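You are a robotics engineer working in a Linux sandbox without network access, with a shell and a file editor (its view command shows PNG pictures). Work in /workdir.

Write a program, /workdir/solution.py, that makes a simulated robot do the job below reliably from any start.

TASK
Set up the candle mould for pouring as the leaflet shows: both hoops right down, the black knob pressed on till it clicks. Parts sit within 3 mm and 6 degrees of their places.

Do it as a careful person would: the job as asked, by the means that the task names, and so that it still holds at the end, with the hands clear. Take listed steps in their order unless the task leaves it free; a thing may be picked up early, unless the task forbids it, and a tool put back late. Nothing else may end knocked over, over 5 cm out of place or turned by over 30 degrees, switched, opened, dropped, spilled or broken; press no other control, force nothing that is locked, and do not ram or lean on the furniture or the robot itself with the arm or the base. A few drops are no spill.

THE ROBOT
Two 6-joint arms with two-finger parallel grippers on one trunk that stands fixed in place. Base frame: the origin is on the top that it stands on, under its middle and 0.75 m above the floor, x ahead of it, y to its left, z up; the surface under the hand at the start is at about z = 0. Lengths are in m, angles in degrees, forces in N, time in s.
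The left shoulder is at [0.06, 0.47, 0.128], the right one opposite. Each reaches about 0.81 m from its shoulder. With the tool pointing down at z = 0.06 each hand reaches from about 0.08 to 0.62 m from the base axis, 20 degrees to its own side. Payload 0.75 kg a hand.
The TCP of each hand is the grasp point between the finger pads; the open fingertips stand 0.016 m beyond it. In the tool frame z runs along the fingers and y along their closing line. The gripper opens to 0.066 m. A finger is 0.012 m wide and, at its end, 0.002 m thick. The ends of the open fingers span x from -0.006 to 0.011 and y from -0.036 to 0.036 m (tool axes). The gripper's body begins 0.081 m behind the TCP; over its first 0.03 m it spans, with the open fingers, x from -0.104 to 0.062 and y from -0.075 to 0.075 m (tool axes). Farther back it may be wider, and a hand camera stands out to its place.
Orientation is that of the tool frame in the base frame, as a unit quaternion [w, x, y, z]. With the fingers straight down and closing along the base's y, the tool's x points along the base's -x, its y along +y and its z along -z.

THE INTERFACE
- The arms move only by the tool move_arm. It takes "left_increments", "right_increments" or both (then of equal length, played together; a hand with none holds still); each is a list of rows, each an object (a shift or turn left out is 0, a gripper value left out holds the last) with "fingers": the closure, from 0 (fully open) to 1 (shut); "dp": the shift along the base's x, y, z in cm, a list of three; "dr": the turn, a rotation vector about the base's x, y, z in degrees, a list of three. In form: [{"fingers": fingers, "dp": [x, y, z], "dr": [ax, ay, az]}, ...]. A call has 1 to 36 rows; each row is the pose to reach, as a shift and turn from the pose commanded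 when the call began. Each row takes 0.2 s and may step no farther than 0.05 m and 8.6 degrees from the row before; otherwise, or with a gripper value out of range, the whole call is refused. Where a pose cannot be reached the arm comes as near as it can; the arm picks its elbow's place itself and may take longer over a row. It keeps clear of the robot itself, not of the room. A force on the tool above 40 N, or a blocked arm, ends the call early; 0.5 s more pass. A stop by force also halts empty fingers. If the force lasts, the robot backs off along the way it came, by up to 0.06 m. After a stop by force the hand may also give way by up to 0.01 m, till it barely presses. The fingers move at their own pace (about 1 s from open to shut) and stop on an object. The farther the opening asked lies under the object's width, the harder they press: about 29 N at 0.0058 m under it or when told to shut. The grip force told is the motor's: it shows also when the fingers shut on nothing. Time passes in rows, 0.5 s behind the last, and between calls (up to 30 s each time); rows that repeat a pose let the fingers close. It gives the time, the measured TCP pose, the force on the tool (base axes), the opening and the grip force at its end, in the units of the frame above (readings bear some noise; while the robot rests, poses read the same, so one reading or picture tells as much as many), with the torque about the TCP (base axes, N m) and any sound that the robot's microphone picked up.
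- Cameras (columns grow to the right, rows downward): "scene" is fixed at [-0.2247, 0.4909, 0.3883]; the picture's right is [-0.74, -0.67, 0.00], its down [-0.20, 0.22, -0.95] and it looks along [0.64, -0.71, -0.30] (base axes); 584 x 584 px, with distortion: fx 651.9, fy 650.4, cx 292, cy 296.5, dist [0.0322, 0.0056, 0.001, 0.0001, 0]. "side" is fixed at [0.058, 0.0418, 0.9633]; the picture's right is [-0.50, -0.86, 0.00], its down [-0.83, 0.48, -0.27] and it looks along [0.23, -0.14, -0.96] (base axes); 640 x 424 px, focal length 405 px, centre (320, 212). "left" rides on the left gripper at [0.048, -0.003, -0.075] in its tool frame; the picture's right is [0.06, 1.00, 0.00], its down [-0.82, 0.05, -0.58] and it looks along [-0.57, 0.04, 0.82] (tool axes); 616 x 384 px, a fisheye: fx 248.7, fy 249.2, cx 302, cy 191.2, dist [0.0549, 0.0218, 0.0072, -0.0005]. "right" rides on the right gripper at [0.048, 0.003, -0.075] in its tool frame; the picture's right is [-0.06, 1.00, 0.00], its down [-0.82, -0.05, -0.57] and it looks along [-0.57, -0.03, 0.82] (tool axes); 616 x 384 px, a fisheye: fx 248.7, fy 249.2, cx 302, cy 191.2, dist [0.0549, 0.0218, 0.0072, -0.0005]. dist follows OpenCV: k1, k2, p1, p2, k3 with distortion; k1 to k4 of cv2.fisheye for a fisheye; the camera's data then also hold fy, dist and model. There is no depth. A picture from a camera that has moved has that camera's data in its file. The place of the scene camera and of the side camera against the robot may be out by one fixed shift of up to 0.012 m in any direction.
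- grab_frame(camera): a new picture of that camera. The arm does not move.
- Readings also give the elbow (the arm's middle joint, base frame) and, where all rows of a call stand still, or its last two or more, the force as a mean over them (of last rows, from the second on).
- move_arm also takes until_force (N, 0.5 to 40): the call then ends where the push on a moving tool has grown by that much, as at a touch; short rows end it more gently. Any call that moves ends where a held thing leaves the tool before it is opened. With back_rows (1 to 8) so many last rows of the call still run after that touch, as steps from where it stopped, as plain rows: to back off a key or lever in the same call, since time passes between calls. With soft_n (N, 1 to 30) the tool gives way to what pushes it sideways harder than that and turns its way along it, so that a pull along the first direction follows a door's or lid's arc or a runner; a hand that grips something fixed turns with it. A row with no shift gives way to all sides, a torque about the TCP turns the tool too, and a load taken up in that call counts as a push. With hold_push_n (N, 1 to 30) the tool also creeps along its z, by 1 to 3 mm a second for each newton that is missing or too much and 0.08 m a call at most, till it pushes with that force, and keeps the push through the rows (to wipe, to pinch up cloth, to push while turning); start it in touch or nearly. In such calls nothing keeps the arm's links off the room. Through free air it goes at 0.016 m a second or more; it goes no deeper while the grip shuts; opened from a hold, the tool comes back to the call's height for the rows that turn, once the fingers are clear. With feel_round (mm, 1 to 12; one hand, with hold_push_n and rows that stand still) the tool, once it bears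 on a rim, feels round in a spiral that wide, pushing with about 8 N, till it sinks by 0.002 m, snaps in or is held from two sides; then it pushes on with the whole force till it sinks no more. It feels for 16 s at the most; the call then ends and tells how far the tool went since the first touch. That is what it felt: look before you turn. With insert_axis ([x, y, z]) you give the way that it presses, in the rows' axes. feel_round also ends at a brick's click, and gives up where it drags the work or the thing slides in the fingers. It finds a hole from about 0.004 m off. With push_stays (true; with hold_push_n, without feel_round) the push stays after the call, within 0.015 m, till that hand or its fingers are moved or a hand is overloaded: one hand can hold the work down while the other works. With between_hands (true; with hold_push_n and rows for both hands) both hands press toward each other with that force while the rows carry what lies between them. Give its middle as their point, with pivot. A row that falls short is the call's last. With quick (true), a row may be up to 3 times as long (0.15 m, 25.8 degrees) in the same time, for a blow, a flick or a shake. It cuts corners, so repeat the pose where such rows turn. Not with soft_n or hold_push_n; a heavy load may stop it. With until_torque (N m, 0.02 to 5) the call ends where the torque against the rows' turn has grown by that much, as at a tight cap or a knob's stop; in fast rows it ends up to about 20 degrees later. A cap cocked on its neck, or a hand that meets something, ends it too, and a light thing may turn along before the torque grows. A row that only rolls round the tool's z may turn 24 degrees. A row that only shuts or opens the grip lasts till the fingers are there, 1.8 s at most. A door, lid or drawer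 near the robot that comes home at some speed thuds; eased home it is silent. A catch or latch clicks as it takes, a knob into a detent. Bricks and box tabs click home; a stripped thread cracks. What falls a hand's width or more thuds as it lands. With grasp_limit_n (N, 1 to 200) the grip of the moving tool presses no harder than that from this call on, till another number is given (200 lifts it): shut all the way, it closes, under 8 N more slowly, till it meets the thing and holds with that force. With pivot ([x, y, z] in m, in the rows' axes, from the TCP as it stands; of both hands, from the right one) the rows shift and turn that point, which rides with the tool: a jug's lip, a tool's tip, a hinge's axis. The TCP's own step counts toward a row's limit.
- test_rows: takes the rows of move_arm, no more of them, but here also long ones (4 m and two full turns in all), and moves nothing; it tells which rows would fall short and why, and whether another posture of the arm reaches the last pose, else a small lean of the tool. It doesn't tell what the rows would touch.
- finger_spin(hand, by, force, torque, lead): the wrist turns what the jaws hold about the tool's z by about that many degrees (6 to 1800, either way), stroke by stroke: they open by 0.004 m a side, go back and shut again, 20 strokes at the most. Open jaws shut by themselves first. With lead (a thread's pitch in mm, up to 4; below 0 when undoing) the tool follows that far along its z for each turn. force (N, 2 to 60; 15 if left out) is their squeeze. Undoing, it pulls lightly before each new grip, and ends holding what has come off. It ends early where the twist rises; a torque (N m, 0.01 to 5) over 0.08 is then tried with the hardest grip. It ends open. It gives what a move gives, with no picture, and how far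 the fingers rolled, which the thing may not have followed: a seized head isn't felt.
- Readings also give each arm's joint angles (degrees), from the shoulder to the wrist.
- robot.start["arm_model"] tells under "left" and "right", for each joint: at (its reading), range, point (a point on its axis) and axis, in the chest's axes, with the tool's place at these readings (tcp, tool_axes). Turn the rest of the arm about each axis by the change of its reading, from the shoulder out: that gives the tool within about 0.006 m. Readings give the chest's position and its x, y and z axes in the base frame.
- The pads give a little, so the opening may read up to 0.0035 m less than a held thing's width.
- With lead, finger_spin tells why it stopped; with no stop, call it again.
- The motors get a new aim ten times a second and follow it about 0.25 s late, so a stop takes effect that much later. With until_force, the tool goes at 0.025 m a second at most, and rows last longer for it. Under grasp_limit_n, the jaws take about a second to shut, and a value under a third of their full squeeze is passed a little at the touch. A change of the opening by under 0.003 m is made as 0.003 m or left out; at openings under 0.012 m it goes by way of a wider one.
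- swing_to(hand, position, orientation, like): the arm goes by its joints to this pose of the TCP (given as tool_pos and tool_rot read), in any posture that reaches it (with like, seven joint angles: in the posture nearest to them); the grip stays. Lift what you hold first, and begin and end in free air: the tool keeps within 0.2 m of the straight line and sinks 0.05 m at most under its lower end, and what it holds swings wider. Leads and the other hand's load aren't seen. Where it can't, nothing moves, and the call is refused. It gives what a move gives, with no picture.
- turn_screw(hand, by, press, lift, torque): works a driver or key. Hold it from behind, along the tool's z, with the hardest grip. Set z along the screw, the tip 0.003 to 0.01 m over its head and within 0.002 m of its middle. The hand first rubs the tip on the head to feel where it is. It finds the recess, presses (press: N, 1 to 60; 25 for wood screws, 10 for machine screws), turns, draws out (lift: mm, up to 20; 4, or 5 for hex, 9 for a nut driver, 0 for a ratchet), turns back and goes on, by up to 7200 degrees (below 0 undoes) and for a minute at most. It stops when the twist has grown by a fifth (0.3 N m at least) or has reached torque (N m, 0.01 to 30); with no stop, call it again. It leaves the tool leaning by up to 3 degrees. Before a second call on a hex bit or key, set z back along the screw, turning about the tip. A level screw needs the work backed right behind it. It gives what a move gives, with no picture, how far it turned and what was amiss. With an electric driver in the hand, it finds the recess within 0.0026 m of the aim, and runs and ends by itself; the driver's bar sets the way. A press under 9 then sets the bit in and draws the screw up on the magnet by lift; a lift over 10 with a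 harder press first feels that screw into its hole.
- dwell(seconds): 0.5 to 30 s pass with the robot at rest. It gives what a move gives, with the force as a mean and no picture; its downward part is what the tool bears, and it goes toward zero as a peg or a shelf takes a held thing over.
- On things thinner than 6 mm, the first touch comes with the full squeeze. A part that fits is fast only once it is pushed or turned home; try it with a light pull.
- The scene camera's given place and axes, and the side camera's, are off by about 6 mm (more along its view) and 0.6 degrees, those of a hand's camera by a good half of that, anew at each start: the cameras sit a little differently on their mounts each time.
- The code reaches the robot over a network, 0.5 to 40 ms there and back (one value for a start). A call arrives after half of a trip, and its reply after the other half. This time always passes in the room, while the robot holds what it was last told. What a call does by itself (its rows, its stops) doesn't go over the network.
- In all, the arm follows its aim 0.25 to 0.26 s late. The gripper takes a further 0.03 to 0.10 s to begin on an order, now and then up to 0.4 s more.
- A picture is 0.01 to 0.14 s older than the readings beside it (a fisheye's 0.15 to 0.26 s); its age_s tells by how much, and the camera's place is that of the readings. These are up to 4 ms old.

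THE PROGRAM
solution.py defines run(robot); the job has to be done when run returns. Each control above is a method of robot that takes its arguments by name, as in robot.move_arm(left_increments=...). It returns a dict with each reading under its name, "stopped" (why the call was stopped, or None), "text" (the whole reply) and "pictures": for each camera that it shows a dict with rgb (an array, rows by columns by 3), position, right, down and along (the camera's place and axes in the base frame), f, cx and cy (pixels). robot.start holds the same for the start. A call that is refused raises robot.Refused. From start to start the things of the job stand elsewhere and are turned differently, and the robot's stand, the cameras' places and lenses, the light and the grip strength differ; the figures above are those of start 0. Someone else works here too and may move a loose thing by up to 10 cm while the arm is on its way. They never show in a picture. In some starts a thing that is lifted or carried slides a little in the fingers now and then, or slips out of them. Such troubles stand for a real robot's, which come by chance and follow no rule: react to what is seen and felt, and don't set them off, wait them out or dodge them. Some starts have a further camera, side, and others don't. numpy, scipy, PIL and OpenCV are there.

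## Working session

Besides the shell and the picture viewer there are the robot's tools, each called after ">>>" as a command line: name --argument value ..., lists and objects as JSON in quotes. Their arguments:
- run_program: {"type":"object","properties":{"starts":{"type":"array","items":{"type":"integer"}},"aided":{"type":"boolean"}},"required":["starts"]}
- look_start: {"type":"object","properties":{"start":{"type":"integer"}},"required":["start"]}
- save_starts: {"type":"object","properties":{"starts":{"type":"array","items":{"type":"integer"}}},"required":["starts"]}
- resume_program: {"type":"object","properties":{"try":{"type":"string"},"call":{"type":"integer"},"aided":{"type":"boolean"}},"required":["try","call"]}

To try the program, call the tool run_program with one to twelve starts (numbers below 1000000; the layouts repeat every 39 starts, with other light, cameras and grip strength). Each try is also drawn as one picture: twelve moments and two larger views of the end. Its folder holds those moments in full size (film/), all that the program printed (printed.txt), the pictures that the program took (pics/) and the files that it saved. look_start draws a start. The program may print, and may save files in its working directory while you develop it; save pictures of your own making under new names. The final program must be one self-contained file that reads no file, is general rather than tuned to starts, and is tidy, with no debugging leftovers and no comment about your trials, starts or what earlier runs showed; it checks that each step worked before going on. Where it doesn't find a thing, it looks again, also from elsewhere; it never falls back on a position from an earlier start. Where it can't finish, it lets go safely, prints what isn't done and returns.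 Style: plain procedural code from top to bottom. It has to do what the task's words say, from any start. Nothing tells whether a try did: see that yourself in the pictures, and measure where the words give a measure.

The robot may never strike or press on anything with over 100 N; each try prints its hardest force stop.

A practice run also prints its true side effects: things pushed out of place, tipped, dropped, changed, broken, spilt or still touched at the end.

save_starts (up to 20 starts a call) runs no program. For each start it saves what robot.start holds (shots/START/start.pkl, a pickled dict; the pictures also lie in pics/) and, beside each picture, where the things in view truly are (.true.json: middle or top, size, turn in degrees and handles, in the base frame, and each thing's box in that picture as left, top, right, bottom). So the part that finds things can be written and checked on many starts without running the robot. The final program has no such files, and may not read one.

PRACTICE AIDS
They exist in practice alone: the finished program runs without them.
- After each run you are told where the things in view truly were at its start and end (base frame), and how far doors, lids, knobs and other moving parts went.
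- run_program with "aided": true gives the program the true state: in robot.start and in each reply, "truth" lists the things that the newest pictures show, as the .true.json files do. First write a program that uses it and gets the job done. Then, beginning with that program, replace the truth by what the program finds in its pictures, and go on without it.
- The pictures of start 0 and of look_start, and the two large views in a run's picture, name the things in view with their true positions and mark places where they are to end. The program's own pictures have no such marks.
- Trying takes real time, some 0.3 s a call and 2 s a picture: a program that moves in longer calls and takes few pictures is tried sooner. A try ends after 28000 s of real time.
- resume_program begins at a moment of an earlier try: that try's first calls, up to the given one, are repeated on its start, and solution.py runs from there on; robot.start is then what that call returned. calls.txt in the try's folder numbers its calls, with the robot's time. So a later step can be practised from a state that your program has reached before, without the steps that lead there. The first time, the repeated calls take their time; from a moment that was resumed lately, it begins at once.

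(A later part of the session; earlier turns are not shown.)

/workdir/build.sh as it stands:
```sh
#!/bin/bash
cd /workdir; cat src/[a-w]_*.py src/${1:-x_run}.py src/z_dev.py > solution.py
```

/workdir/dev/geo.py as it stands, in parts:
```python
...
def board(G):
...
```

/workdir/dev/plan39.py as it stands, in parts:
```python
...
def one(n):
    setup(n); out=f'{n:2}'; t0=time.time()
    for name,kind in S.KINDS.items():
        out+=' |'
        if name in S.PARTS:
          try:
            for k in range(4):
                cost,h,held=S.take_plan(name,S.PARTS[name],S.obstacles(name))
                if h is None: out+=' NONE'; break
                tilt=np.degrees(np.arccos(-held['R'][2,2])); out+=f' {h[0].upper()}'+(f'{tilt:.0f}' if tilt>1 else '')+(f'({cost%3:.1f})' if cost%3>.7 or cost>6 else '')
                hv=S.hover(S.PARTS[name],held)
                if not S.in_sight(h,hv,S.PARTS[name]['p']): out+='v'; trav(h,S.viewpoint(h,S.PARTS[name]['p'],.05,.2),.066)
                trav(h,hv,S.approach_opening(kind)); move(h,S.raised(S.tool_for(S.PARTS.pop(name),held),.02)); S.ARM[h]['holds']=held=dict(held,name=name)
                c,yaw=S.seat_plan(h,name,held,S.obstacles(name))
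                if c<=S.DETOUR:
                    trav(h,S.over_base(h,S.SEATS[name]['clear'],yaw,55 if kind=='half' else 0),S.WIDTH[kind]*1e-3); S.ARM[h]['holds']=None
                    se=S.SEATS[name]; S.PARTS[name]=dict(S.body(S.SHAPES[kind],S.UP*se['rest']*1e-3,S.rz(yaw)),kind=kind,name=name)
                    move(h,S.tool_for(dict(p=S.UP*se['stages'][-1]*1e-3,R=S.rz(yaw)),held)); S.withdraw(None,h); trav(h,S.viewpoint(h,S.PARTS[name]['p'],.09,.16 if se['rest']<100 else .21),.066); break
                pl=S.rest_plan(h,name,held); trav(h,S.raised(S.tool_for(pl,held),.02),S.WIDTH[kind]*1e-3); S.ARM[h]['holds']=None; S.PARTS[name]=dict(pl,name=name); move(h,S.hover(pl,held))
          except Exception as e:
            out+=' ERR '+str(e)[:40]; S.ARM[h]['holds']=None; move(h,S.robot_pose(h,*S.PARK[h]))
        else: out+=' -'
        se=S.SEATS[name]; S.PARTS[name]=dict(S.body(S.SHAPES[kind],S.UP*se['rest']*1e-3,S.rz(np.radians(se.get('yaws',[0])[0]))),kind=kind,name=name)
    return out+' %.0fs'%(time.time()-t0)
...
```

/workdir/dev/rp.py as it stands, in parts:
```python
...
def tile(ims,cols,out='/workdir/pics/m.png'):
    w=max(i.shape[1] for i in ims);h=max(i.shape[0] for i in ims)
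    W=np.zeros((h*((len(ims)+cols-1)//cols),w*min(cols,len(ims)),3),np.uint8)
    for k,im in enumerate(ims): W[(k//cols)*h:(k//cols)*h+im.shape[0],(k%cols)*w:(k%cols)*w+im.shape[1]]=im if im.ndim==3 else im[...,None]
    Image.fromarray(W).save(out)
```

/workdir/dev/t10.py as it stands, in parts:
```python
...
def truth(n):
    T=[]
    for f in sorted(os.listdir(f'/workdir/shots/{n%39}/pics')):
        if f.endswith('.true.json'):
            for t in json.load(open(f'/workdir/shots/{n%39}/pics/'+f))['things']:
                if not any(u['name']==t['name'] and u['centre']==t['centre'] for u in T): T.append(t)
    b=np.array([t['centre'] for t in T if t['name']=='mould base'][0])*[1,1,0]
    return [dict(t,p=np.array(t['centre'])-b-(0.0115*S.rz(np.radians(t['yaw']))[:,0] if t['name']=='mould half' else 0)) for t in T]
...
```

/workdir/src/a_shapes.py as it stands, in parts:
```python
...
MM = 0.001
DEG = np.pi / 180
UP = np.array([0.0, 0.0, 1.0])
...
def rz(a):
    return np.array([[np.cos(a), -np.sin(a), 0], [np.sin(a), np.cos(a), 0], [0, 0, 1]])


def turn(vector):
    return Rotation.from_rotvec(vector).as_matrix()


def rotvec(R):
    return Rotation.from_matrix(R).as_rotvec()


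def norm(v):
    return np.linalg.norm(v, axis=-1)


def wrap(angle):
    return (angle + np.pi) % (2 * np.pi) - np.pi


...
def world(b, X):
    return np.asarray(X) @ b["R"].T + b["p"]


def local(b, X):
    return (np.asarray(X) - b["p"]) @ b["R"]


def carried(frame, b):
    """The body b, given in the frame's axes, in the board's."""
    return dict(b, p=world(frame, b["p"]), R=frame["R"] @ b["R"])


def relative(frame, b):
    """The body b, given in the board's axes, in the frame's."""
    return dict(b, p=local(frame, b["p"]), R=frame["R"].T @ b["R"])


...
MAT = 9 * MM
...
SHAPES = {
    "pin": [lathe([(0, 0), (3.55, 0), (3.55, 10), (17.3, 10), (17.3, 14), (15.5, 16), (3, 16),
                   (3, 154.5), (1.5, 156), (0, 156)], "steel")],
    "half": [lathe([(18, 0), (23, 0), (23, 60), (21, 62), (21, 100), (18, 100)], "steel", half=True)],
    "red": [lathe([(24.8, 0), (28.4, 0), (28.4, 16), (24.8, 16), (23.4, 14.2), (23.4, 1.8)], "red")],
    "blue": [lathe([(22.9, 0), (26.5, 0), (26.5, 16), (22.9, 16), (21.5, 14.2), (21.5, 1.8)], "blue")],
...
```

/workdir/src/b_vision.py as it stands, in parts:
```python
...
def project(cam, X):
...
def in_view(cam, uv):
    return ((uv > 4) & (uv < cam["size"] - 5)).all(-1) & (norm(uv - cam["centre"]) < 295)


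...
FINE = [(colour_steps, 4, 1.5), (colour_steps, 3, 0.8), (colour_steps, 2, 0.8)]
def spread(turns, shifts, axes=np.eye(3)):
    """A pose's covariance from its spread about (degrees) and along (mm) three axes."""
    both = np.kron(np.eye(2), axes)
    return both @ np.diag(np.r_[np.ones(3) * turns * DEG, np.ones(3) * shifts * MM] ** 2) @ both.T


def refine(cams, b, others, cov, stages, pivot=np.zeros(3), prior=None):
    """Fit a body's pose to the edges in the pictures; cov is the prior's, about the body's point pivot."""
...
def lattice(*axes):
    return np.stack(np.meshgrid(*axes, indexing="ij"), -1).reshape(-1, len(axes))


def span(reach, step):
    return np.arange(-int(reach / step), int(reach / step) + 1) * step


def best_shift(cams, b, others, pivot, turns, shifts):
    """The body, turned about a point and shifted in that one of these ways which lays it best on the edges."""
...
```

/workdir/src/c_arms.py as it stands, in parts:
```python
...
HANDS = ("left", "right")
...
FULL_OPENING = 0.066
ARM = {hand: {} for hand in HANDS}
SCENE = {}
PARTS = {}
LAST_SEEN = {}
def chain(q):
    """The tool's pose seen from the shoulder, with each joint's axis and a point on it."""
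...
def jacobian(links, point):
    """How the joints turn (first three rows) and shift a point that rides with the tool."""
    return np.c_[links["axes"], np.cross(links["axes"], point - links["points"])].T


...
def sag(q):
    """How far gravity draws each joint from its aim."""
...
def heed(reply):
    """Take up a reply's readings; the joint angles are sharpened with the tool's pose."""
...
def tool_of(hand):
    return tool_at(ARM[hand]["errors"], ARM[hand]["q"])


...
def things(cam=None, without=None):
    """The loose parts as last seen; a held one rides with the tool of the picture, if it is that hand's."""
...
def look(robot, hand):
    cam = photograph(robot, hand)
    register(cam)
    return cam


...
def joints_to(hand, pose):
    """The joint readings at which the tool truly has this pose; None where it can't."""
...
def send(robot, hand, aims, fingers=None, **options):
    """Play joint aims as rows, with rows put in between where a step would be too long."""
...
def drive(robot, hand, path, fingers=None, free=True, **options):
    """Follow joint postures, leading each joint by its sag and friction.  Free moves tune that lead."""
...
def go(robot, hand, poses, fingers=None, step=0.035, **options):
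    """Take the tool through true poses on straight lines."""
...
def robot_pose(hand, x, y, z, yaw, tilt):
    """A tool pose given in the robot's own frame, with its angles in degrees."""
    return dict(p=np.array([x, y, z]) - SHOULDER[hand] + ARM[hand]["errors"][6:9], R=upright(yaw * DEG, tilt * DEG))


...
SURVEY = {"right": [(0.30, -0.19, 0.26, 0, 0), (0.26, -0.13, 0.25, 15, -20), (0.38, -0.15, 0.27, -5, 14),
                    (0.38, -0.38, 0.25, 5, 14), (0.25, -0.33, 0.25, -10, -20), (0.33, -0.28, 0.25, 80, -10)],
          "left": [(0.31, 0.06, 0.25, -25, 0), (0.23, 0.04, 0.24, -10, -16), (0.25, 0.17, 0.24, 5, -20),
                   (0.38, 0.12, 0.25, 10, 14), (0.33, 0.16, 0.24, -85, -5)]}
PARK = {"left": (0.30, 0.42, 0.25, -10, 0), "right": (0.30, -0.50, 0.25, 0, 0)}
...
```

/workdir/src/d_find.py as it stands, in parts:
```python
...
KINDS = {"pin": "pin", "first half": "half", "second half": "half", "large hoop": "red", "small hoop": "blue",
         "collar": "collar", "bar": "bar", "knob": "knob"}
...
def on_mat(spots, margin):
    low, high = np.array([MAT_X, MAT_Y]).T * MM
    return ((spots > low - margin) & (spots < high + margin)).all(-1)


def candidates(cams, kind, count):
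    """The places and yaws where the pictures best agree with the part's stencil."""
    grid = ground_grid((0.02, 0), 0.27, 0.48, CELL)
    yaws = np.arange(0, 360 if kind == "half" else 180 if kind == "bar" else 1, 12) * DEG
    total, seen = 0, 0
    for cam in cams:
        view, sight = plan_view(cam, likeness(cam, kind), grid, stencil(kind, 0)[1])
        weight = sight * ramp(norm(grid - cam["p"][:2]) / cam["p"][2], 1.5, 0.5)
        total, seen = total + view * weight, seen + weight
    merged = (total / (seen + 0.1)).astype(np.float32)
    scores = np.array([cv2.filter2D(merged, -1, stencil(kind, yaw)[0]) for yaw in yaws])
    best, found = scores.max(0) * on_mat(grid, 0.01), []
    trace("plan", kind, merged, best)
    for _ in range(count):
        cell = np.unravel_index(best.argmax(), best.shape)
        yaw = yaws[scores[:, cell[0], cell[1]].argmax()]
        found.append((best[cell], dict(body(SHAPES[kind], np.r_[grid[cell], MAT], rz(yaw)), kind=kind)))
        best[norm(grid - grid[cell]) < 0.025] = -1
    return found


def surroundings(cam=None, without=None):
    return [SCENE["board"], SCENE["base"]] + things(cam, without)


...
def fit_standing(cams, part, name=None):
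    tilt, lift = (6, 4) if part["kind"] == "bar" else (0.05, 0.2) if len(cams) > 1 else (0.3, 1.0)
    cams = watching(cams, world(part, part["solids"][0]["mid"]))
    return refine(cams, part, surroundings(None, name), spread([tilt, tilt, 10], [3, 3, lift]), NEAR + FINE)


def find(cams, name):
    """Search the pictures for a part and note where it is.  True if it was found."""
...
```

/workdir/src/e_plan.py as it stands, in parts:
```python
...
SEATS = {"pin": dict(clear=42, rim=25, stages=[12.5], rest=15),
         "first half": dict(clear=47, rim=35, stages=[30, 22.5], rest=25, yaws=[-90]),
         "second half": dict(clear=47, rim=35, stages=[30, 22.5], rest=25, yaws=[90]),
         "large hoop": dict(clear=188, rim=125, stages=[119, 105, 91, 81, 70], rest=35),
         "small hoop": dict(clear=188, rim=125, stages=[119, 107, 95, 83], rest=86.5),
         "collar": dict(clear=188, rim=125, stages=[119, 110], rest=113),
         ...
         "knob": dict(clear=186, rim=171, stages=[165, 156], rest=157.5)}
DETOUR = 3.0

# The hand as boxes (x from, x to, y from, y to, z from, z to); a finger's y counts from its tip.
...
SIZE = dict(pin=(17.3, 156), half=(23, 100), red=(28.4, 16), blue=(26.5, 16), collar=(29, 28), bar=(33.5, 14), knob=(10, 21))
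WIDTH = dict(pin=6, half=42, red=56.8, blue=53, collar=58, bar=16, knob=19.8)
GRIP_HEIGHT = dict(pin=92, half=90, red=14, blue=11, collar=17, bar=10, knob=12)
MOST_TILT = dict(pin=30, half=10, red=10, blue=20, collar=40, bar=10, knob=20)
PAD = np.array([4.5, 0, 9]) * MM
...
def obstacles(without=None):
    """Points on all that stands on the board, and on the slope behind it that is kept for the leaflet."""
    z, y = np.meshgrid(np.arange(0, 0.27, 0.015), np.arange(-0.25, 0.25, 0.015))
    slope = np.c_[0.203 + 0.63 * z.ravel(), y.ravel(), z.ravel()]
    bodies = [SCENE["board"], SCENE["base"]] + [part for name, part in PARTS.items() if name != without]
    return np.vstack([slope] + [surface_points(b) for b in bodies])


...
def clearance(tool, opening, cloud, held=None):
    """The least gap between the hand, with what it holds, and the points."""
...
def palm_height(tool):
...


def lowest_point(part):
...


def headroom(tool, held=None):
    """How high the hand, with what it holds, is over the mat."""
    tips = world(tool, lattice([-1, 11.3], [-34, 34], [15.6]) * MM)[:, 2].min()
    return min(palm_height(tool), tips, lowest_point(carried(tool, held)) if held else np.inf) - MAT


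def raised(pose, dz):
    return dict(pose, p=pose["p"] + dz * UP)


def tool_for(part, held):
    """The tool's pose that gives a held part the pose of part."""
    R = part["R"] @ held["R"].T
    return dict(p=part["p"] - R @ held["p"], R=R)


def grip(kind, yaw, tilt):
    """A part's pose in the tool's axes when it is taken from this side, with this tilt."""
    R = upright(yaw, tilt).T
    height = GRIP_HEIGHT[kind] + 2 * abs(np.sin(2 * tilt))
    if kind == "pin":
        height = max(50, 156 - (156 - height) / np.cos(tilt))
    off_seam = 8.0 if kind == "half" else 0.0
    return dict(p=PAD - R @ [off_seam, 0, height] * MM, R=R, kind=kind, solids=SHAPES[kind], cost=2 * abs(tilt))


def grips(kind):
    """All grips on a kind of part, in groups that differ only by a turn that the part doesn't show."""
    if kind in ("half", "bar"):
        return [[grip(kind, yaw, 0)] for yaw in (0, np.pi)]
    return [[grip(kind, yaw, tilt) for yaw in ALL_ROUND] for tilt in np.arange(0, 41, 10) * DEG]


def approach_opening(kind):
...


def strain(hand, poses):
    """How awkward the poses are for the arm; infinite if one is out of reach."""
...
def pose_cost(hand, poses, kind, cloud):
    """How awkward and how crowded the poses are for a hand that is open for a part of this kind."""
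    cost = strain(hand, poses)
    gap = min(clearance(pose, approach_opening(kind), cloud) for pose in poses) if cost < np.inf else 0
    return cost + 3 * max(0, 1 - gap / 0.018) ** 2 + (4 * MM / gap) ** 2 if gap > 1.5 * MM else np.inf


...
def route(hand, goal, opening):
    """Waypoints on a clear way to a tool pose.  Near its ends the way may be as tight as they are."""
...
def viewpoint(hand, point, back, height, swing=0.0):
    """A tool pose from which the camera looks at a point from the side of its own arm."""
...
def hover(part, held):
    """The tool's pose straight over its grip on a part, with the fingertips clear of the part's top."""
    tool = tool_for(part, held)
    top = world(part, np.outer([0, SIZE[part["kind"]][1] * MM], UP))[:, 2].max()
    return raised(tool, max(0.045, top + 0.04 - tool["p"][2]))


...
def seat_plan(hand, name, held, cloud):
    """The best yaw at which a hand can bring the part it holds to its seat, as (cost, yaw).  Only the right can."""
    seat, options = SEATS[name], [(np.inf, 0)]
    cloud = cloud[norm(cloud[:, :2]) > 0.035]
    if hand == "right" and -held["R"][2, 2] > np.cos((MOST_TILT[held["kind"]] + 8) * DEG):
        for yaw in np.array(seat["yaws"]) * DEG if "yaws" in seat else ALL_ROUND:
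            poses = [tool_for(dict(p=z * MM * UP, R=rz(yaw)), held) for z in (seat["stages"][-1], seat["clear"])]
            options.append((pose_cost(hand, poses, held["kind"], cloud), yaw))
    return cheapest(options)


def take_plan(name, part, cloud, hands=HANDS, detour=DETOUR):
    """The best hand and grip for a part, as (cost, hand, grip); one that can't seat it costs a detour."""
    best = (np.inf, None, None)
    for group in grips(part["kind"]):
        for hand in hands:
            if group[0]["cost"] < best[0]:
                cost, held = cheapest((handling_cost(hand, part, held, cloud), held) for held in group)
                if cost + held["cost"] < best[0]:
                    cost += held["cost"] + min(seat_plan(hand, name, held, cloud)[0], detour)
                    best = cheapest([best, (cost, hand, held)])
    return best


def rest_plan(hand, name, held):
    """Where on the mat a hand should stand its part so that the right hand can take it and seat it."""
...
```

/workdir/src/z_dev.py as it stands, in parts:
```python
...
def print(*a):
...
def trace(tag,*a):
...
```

View /workdir/pics/m.png

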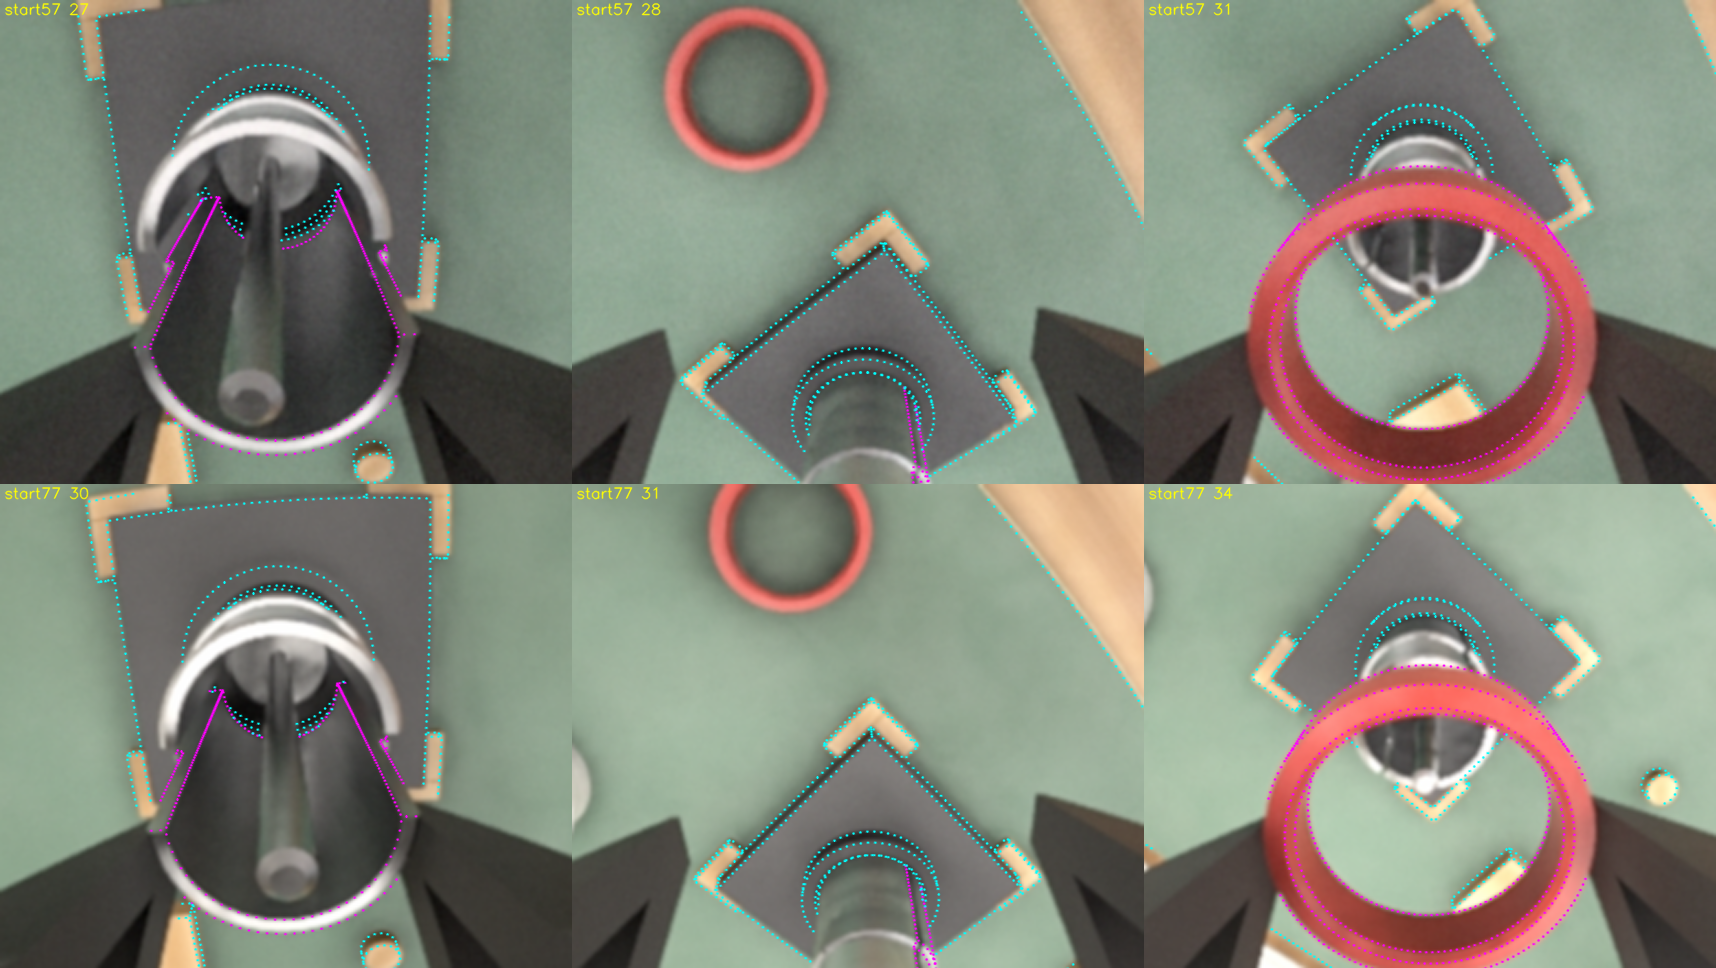

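```bash
cd /workdir; cp -r src src_016; python3 - <<'E'
import re
def sub(path, a, b, n=1):
    s=open(path).read(); assert s.count(a)>=1, (path,a); assert n is None or s.count(a)==n, (path,a,s.count(a)); open(path,'w').write(s.replace(a,b))
e='src/e_plan.py'
sub(e,'''DETOUR = 3.0
''','''DETOUR = dict.fromkeys(SHAPES, 3.0) | dict(pin=20.0)
''')
sub(e,'MOST_TILT = dict(pin=30,','MOST_TILT = dict(pin=85,')
sub(e,'''def headroom(tool, held=None):
    """How high the hand, with what it holds, is over the mat."""
    tips = world(tool, lattice([-1, 11.3], [-34, 34], [15.6]) * MM)[:, 2].min()
    return min(palm_height(tool), tips, lowest_point(carried(tool, held)) if held else np.inf) - MAT
''','''def fingertips(tool, opening):
    return world(tool, lattice([-1 * MM, 11.3 * MM], [-opening / 2, opening / 2], [15.6 * MM]))


def headroom(tool, held=None):
    """How high the hand, with what it holds, is over the mat."""
    tips = fingertips(tool, FULL_OPENING)[:, 2].min()
    return min(palm_height(tool), tips, lowest_point(carried(tool, held)) if held else np.inf) - MAT
''')
sub(e,'''def raised(pose, dz):
    return dict(pose, p=pose["p"] + dz * UP)
''','''def raised(pose, dz):
    return dict(pose, p=pose["p"] + dz * UP)


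def backed(tool, distance):
    return dict(tool, p=world(tool, [0, 0, -distance]))
''')
sub(e,'''        height = max(50, 156 - (156 - height) / np.cos(tilt))''','''        height = max(50, 156 - (156 - height) / max(np.cos(tilt), 0.1))''')
sub(e,'np.arange(0, 41, 10) * DEG]','np.arange(0, 81, 10) * DEG]')
sub(e,'''    cost = strain(hand, poses)
    gap = min(clearance(pose, approach_opening(kind), cloud) for pose in poses) if cost < np.inf else 0
''','''    opening = approach_opening(kind)
    tips = fingertips(poses[0], opening)
    cost = strain(hand, poses) if (tips[:, 2] > ground(tips[:, :2])).all() else np.inf
    gap = min(clearance(pose, opening, cloud) for pose in poses) if cost < np.inf else 0
''')
sub(e,'''    """The tool's pose straight over its grip on a part, with the fingertips clear of the part's top."""
    tool = tool_for(part, held)
    top = world(part, np.outer([0, SIZE[part["kind"]][1] * MM], UP))[:, 2].max()
    return raised(tool, max(0.045, top + 0.04 - tool["p"][2]))
''','''    """The tool's pose drawn back from its grip on a part, with the fingertips well clear of that."""
    ends = world(held, np.outer([0, SIZE[part["kind"]][1] * MM], UP))
    return backed(tool_for(part, held), max(0.045, 0.04 - ends[:, 2].min()))
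''')
sub(e,'''    tool = tool_for(part, held)
    return pose_cost(hand, [tool, raised(tool, 0.02), hover(part, held)], part["kind"], cloud)''','''    tool = tool_for(part, held)
    return pose_cost(hand, [tool, backed(tool, 0.022), hover(part, held)], part["kind"], cloud)''')
sub(e,'''    """The best yaw at which a hand can bring the part it holds to its seat, as (cost, yaw).  Only the right can."""''','''    """The best yaw at which a hand can bring the part it holds to its seat, as (cost, yaw).

    The base is at the end of the left arm's reach, so that arm seats only the pin, which doesn't stand safely.
    """''')
sub(e,'''    if hand == "right" and -held["R"][2, 2] > np.cos((MOST_TILT[held["kind"]] + 8) * DEG):''','''    if (hand == "right" or name == "pin") and -held["R"][2, 2] > np.cos((MOST_TILT[held["kind"]] + 8) * DEG):''')
sub(e,'''options.append((pose_cost(hand, poses, held["kind"], cloud), yaw))''','''options.append((pose_cost(hand, poses, held["kind"], cloud) + 2 * (hand == "left"), yaw))''')
sub(e,'''def take_plan(name, part, cloud, hands=HANDS, detour=DETOUR):''','''def take_plan(name, part, cloud, hands, detour):''')
d='src/d_find.py'
sub(d,'''def candidates(''','''def ground(spots):
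    return MAT * on_mat(spots, 3 * MM)


def candidates(''')
E
cat > src/f_do.py <<'E'


# ---------------------------------------------------------------- handling

def closure(opening):
    return float(np.clip(1 - opening / FULL_OPENING, 0, 1))


def set_fingers(robot, hand, opening):
    arm = ARM[hand]
    return send(robot, hand, [arm["q"] - sag(arm["q"]) + arm["bias"]] * (4 if opening else 7), closure(opening))


def retire(robot, hand):
    home = robot_pose(hand, *PARK[hand])
    if norm(tool_of(hand)["p"] - home["p"]) > 0.03:
        go(robot, hand, route(hand, home, ARM[hand]["opening"]))


def travel(robot, hand, goal, opening=None):
    """Take a hand to a pose by a clear way, with the other arm out of it."""
    retire(robot, "left" if hand == "right" else "right")
    poses = route(hand, goal, max(opening or 0, ARM[hand]["opening"]))
    go(robot, hand, poses, None if opening is None else closure(opening))


def settle(robot, hand, goal, point, tolerance, tries=5):
    """Nudge the tool until its point lies, sideways, within tolerance of where the goal pose has it."""
    for attempt in range(tries):
        miss = world(goal, point) - world(tool_of(hand), point)
        if norm(miss[:2]) < tolerance and abs(miss[2]) < 1.5 * MM:
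            break
        go(robot, hand, [goal], step=0.004)
    trace("settle", attempt, world(goal, point) - world(tool_of(hand), point))


def view(robot, hand, point, back, height, swing=0.0):
    travel(robot, hand, viewpoint(hand, point, back, height, swing), FULL_OPENING)
    return look(robot, hand)


def held_part(hand):
    return carried(tool_of(hand), ARM[hand]["holds"])


def foot_height(hand):
    return held_part(hand)["p"][2] / MM


def gripping(hand, kind):
    return -7 < ARM[hand]["opening"] / MM - WIDTH[kind] < 4.5 and ARM[hand]["opening"] > 2.5 * MM


def centred(held):
    """A held part as the shut fingers have it: its axis lies midway between the pads."""
    axis = held["R"][:, 2]
    middle = held["p"] + axis * ((PAD - held["p"]) @ axis)
    level = turn(np.cross(axis, axis * [1, 0, 1]))
    return dict(held, R=level @ held["R"], p=middle * [1, 0, 1] + level @ (held["p"] - middle))


def check_held(robot, hand):
    """Measure how the part sits in the fingers; it may have slid or swung."""
    cam = look(robot, hand)
    tool, held = cam["tool"], ARM[hand]["holds"]
    if not gripping(hand, held["kind"]):
        raise RuntimeError("it is no longer in the fingers")
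    part = fit_held(cam, held)
    trace("held", cam, part, held)
    ARM[hand]["holds"] = relative(tool, part)
    return cam


def fit_held(cam, held):
    tool = cam["tool"]
    part, others, pad = carried(tool, held), surroundings(cam, held["name"]), world(tool, PAD)
    turns = lattice([0], span(12, 1.0), [0]) * DEG @ tool["R"].T
    shifts = lattice(span(6, 1.2), span(0.8, 0.8), span(10, 2.0)) * MM @ tool["R"].T
    cov = spread([1.5, 3, 2], [2, 0.7, 2], tool["R"])
    same, moved = (refine([cam], guess, others, cov, FINE, local(guess, pad))
                   for guess in (part, best_shift([cam], part, others, pad, turns, shifts)))
    return moved if moved["support"] > 1.1 * same["support"] and moved["fit"] > 1.1 * same["fit"] else same


def check_base(cam):
    """The base has a little play in its brackets: note where it is now."""
    cov = spread([0.01, 0.01, 0.3], [0.4, 0.4, 0.01])
    base = refine([cam], SCENE["base"], [SCENE["board"]] + things(cam), cov, FINE)
    trace("base", cam, base)
    SCENE["base"] = base


def lose(name, why):
    LAST_SEEN[name] = PARTS.pop(name)["p"]
    raise RuntimeError(why)


def check_loose(cam, name):
    """Note where a loose part is now, or give it up as lost if it isn't about where it was."""
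    was = PARTS[name]
    part = fit_standing([cam], was, name)
    trace("fit", cam, part, was)
    if part["fit"] < 0.22:
        lose(name, "it isn't where it was")
    PARTS[name] = part if was["kind"] in ("half", "bar") else dict(part, R=was["R"])


def in_sight(hand, tool, point):
    cam = dict(ARM[hand]["lens"], **carried(tool, ARM[hand]["mount"]))
    return in_view(cam, project(cam, point + 0.015 * np.vstack([np.eye(3), -np.eye(3)]))).all()


def search(robot, name):
    """Look for a part: first round where it was last seen, then all over the board."""
    cams, near = [], LAST_SEEN.get(name)
    if near is not None:
        hand = min(HANDS, key=lambda h: norm(near - ARM[h]["errors"][6:9]) + 0.1 * (h == "left"))
        for back, swing in ((0.06, 0), (0.0, 50 * DEG), (0.0, -50 * DEG)):
            cams.append(view(robot, hand, near, back, 0.24, swing))
            if len(cams) > 1 and find(cams, name):
                return
    for hand in HANDS:
        for pose in SURVEY[hand]:
            travel(robot, hand, robot_pose(hand, *pose), FULL_OPENING)
            cams.append(look(robot, hand))
    if not find(cams, name):
        raise LookupError("it is nowhere to be seen")


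def grasp(robot, name):
    """Shut the fingers of the better hand on a part, checking its place on the way.  Gives that hand."""
    kind = KINDS[name]
    cost, hand, held = take_plan(name, PARTS[name], obstacles(name), HANDS, DETOUR[kind])
    trace("take", name, cost, hand, held)
    if hand is None:
        raise RuntimeError("neither hand can get at it")
    if in_sight(hand, hover(PARTS[name], held), PARTS[name]["p"]):
        travel(robot, hand, hover(PARTS[name], held), approach_opening(kind))
        check_loose(look(robot, hand), name)
    else:
        check_loose(view(robot, hand, PARTS[name]["p"], 0.05, 0.2), name)
        travel(robot, hand, hover(PARTS[name], held), approach_opening(kind))
    go(robot, hand, [hover(PARTS[name], held), tool_for(PARTS[name], held)], step=0.012)
    check_loose(look(robot, hand), name)
    settle(robot, hand, tool_for(PARTS[name], held), PAD, 1.0 * MM, 3)
    set_fingers(robot, hand, 0)
    trace("shut", hand, ARM[hand]["opening"])
    if not gripping(hand, kind):
        raise RuntimeError("the fingers missed it")
    LAST_SEEN[name] = PARTS[name]["p"]
    ARM[hand]["holds"] = centred(relative(tool_of(hand), PARTS.pop(name)))
    return hand


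def take(robot, name):
    hand = grasp(robot, name)
    go(robot, hand, [raised(tool_of(hand), 0.02)], step=0.012)


def let_go(robot, hand):
    part = held_part(hand)
    set_fingers(robot, hand, approach_opening(part["kind"]))
    PARTS[part["name"]], ARM[hand]["holds"] = part, None
    withdraw(robot, hand)


def withdraw(robot, hand):
    """Draw the empty hand back along its fingers until nothing is near them."""
    tool, cloud, goal = tool_of(hand), obstacles(), None
    for back in np.arange(0.02, 0.15, 0.01):
        pose = backed(tool, back)
        if joints_to(hand, pose) is None:
            break
        goal = pose
        if clearance(pose, 0, cloud) > 0.016 and headroom(pose) > 0.03:
            break
    if goal:
        go(robot, hand, [goal], step=0.012)


def put_down(robot, hand, name):
    """Stand the held part on the mat, where the right hand can take it well."""
    arm = ARM[hand]
    place = rest_plan(hand, name, arm["holds"])
    travel(robot, hand, raised(tool_for(place, arm["holds"]), 0.02))
    check_held(robot, hand)
    settle(robot, hand, raised(tool_for(place, arm["holds"]), 0.005), arm["holds"]["p"], 2 * MM, 2)
    go(robot, hand, [raised(tool_for(place, arm["holds"]), -0.002)], step=0.004, free=False)
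    trace("foot", "put", held_part(hand))
    let_go(robot, hand)
    PARTS[name] = dict(PARTS[name], p=np.r_[PARTS[name]["p"][:2], MAT], R=place["R"])


def over_base(hand, z, yaw, aside=(0, 0)):
    """The tool's pose that stands the held part over the base: its foot z mm high, and aside (mm) off the axis."""
    p = SCENE["base"]["p"] * [1, 1, 0] + rz(yaw) @ np.r_[aside, z] * MM
    return tool_for(dict(p=p, R=rz(yaw)), ARM[hand]["holds"])


def dip(robot, hand, yaw, aside):
    """Dip the pin's spigot into its hole with the shoulder alone, so that no other joint jerks it aside."""
    arm, rim = ARM[hand], SEATS["pin"]["rim"]
    way = jacobian(chain(arm["q"] + arm["errors"][:6]), held_part(hand)["p"] - arm["errors"][6:9])[3:, 1]
    start = over_base(hand, rim, yaw, aside)
    settle(robot, hand, dict(start, p=start["p"] + 2.5 * MM * way / way[2]), arm["holds"]["p"], 0.45 * MM, 8)
    swing = (rim - 4 - foot_height(hand)) * MM / way[2]
    drive(robot, hand, [arm["q"] + [0, share * swing, 0, 0, 0, 0] for share in (0.4, 0.7, 1)], free=False)
    trace("foot", "dip", held_part(hand))
    return foot_height(hand) < rim - 1.7


def lower(robot, hand, name, yaw, aside):
    """Lower the held part by its stages.  False if it comes to rest too high."""
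    seat = SEATS[name]
    if name != "pin":
        settle(robot, hand, over_base(hand, seat["rim"] + 2.5, yaw, aside), ARM[hand]["holds"]["p"], 0.6 * MM)
    elif not dip(robot, hand, yaw, aside):
        return False
    for z in seat["stages"]:
        go(robot, hand, [over_base(hand, z, yaw, aside)], step=0.004, free=False)
        trace("foot", z, held_part(hand))
        if foot_height(hand) > max(z, seat["rest"]) + 3.4:
            return False
    return True


def press_home(robot, hand, yaw):
    """Press the knob harder and harder until it clicks."""
    for z in (152, 148, 143, 137, 130):
        go(robot, hand, [over_base(hand, z, yaw)], step=0.003, free=False)
        trace("foot", z, held_part(hand))
        if "snap" in SCENE["heard"] or "click" in SCENE["heard"]:
            return True
    return False


def seat_part(robot, hand, name, yaw):
    """Bring the held part over the mould, line it up by sight and lower it; lift it and try again if it sticks.

    A half comes in from its own side.  Later tries aim at points round the measured axis.
    """
    seat, side = SEATS[name], np.array([KINDS[name] == "half", 0.0])
    travel(robot, hand, over_base(hand, seat["clear"], yaw, 55 * side))
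    check_base(check_held(robot, hand))
    if side.any() or seat["clear"] - seat["rim"] > 30:
        go(robot, hand, [over_base(hand, seat["clear"], yaw, 55 * side),
                         over_base(hand, seat["rim"] + 9, yaw, 8 * side)], step=0.01)
        check_base(check_held(robot, hand))
    for attempt in range(14):
        SCENE["heard"] = ""
        aside = 0.5 * side + 0.5 * np.sqrt(max(0, attempt - 1)) * rz(2.4 * attempt)[:2, 0]
        if lower(robot, hand, name, yaw, aside) and (name != "knob" or press_home(robot, hand, yaw)):
            let_go(robot, hand)
            return
        go(robot, hand, [over_base(hand, seat["rim"] + 7, yaw, 1.5 * side)], step=0.006, free=False)
        check_base(check_held(robot, hand))
    raise RuntimeError("it won't go down")


def yaw_for(part):
    """The yaw nearest to its own that a part may have on the mould."""
    yaw = np.arctan2(part["R"][1, 0], part["R"][0, 0])
    allowed = np.array(SEATS[part["name"]].get("yaws", [yaw / DEG])) * DEG
    return allowed[np.abs(wrap(allowed - yaw)).argmin()]


def on_mould(part):
    return norm((part["p"] - SCENE["base"]["p"])[:2]) < 0.006 and part["R"][2, 2] > 0.95


def judge(robot, name):
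    """Look at the mould and note where the part has come to rest.  True if that is its place."""
    rest, cams = SEATS[name]["rest"], []
    place = dict(PARTS[name], p=SCENE["base"]["p"] * [1, 1, 0] + rest * MM * UP, R=rz(yaw_for(PARTS[name])))
    for swing in (-35, 25):
        cams.append(view(robot, "right", place["p"], 0.09, 0.16 if rest < 100 else 0.21, swing * DEG))
        others = surroundings(None, name)
        part = best_shift(cams, place, others, place["p"], np.zeros((1, 3)), np.outer(np.arange(-2, 45), UP) * MM)
        part = refine(cams, part, others, spread([2, 2, 4], [0.6, 0.6, 3]), FINE)
        trace("judge", cams[-1], part, place)
        error = relative(place, part)
        if part["fit"] > 0.25 and norm(error["p"]) < 3 * MM and norm(rotvec(error["R"])) < 6 * DEG:
            PARTS[name] = place
            return True
    PARTS[name] = part
    if part["fit"] <= 0.25:
        lose(name, "it isn't on the mould")
    return False


def ease_down(robot, name):
    """Grip a part that sits too high or askew on the mould, straighten it and press it down.  True if it went."""
    hand = grasp(robot, name)
    yaw, rest = yaw_for(held_part(hand)), SEATS[name]["rest"]
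    for z in (foot_height(hand) + 2, rest - 5):
        go(robot, hand, [over_base(hand, z, yaw)], step=0.004, free=False)
    trace("foot", "ease", held_part(hand))
    down = foot_height(hand) < rest + 2.5
    let_go(robot, hand)
    return down


def recover(robot):
    """After a mishap: forget a part that has left the fingers, and draw an empty hand up."""
    for hand, arm in ARM.items():
        if arm["holds"]:
            heed(robot.dwell(seconds=1.0))
            if not gripping(hand, arm["holds"]["kind"]):
                LAST_SEEN[arm["holds"]["name"]], arm["holds"] = held_part(hand)["p"] * [1, 1, 0], None
        if not arm["holds"] and tool_of(hand)["p"][2] < 0.2:
            set_fingers(robot, hand, min(FULL_OPENING, max(arm["opening"] + 0.01, 0.03)))
            withdraw(robot, hand)


def install(robot, name):
    """Get one part into its place, whatever state it is in."""
    for _ in range(14):
        hand = next((hand for hand in HANDS if ARM[hand]["holds"]), None)
        trace("mark", name)
        try:
            if hand:
                cost, yaw = seat_plan(hand, name, ARM[hand]["holds"], obstacles(name))
                if cost > DETOUR[KINDS[name]]:
                    put_down(robot, hand, name)
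                else:
                    seat_part(robot, hand, name, yaw)
                    if judge(robot, name):
                        return True
            elif name not in PARTS:
                search(robot, name)
            elif not on_mould(PARTS[name]):
                take(robot, name)
            elif ease_down(robot, name):
                return True
        except RuntimeError as trouble:
            print(f"{name}: {trouble}")
            trace("trouble", name)
            recover(robot)
    return False
E
./build.sh; cd dev; sed -i 's/S.take_plan(name,S.PARTS\[name\],S.obstacles(name))/S.take_plan(name,S.PARTS[name],S.obstacles(name),S.HANDS,S.DETOUR[kind])/; s/c<=S.DETOUR:/c<=S.DETOUR[kind]:/; s/yaw,55 if kind==.half. else 0)/yaw,(55 if kind=="half" else 0,0))/; s/trav(h,S.viewpoint(h,S.PARTS\[name\]\[.p.\],.09,.16 if se\[.rest.\]<100 else .21),.066); break/trav("right",S.viewpoint("right",S.PARTS[name]["p"],.09,.16 if se["rest"]<100 else .21,-35*S.DEG),.066); break/' plan39.py; time OMP_NUM_THREADS=1 python3 plan39.py
```

```text
 0 | R10 | L R | R | R | R | R | R | L R 5s
 1 | R20(0.7) | R | L R | R | R | R | R | R20(0.7) 4s
 2 | R | R | R | R | R | R | R | L R 4s
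 3 | R | R(1.7) | R | R | R | R10 | R | R20 6s
 4 | R | L R | R | R | R | R | R | L R 10s
 5 | R20(0.7) | L R | L R | R | R | R | R | L R 4s
 6 | R30(1.5) | R | L R | R | R | R | R | L R 4s
 7 | R40(2.3) | R | R | R | R | R | R | L R 7s
 8 | R40(2.4) | L R | R | R | R | R20(0.8) | R | L R 6s
 9 | R20(0.7) | L R | R | R | R | R | R(1.9) | L R 5s
10 | R30(1.1) | R | L R | R | R | R | R | L R 4s
11 | R20(0.8) | L R | R | R | R | R | R | L R 4s
12 | R20(0.7) | R | L R | R | R | R | R | L R 4s
13 | R30(1.6) | R(0.7) | R | R | R | R | R | L R 4s
14 | - | R | L R | R | R | R | R | L R 4s
15 | R10 | L R | R | R | R | R | R | L R 5s
16 | R | L R | R | R | R | R | R(1.7) | L R 7s
17 | R20(0.7) | L R | R | R | R | R | R | L10 R 6s
18 | R20(0.7) | L R | R | R | R | R20(1.1) | R | L R 8s
19 | R20(0.7) | R | L R | R | R | R20(1.0) | R | L R 5s
20 | R | R | L R | R | R | R | R | L R 4s
21 | R30(1.1) | L R | R | R | R | R | R | L R 5s
22 | - | R(1.0) | R | R | R | R | R | L R 7s
23 | R | L R | R | R | R | R30(1.9) | R | L R 4s
24 | R30(1.6) | L R | R | R | R | R30(1.8) | R | L R 6s
25 | R10 | R | R | R | R | R | R(1.0) | L R 5s
26 | R30(1.1) | R | R | R | R | R | R | L R 6s
27 | R10 | L R | R | R | R | R10 | R | L R 6s
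28 | R20(0.7) | R(1.4) | L R | R | R | R | R | L R 4s
29 | R20(0.7) | L R | R | R | R | R30(1.1) | R | L R 5s
30 | R20(0.7) | L R | L R | R | R | R | R | L R 4s
31 | R10 | R | R | R | R | R | R | L R 4s
32 | - | L R | R | R | R | R | R | L R 6s
33 | R10 | R(1.1) | R | R | R | R | R | L R 6s
34 | R10 | L R | R | R | R | R40(1.9) | R | L R 6s
35 | R20(0.9) | R | L R | R | R | R | R | L R 4s
37 | R10 | L R | L R | R | R | R10 | NONE | L R 4s
38 | R40(2.3) | R(1.5) | L R | R | R | R | R | L R 5s
real	1m39.946s
user	3m17.228s
sys	0m0.133s
```

```bash
cd /workdir/dev; cat > t14.py <<'E'
from t10 import *
for t in truth(37): print(t['name'],(t['p']*1e3).round(),t['yaw'],t.get('size'))
ims=[np.array(Image.open(f'/workdir/shots/37/pics/'+f).convert('RGB')) for f in sorted(os.listdir('/workdir/shots/37/pics')) if f.endswith('.png')]
tile(ims,2)
E
python3 t14.py
```

```text
wick pin [-3. 91. 87.] 100.0 [0.035, 0.035, 0.156]
mould half [-130.  182.   59.] 121.0 [0.023, 0.046, 0.1]
mould half [-88. 253.  59.] 87.0 [0.023, 0.046, 0.1]
large hoop [-117.  -64.   17.] 83.0 [0.057, 0.057, 0.016]
small hoop [ -43. -181.   17.] 138.0 [0.053, 0.053, 0.016]
pouring collar [119.  51.  23.] 61.0 [0.058, 0.058, 0.028]
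centring bar [  77. -245.   16.] 88.0 [0.066, 0.016, 0.014]
wick knob [ -7. 273.  20.] 14.0 [0.02, 0.02, 0.021]
mould base [ 0.  0. 22.] -90.0 [0.104, 0.104, 0.026]
mould kit board [20.  0. 11.] -90.0 [0.76, 0.34, 0.022]
mould leaflet [305.   0. 133.] -90.0 [0.42, 0.193, 0.265]
```

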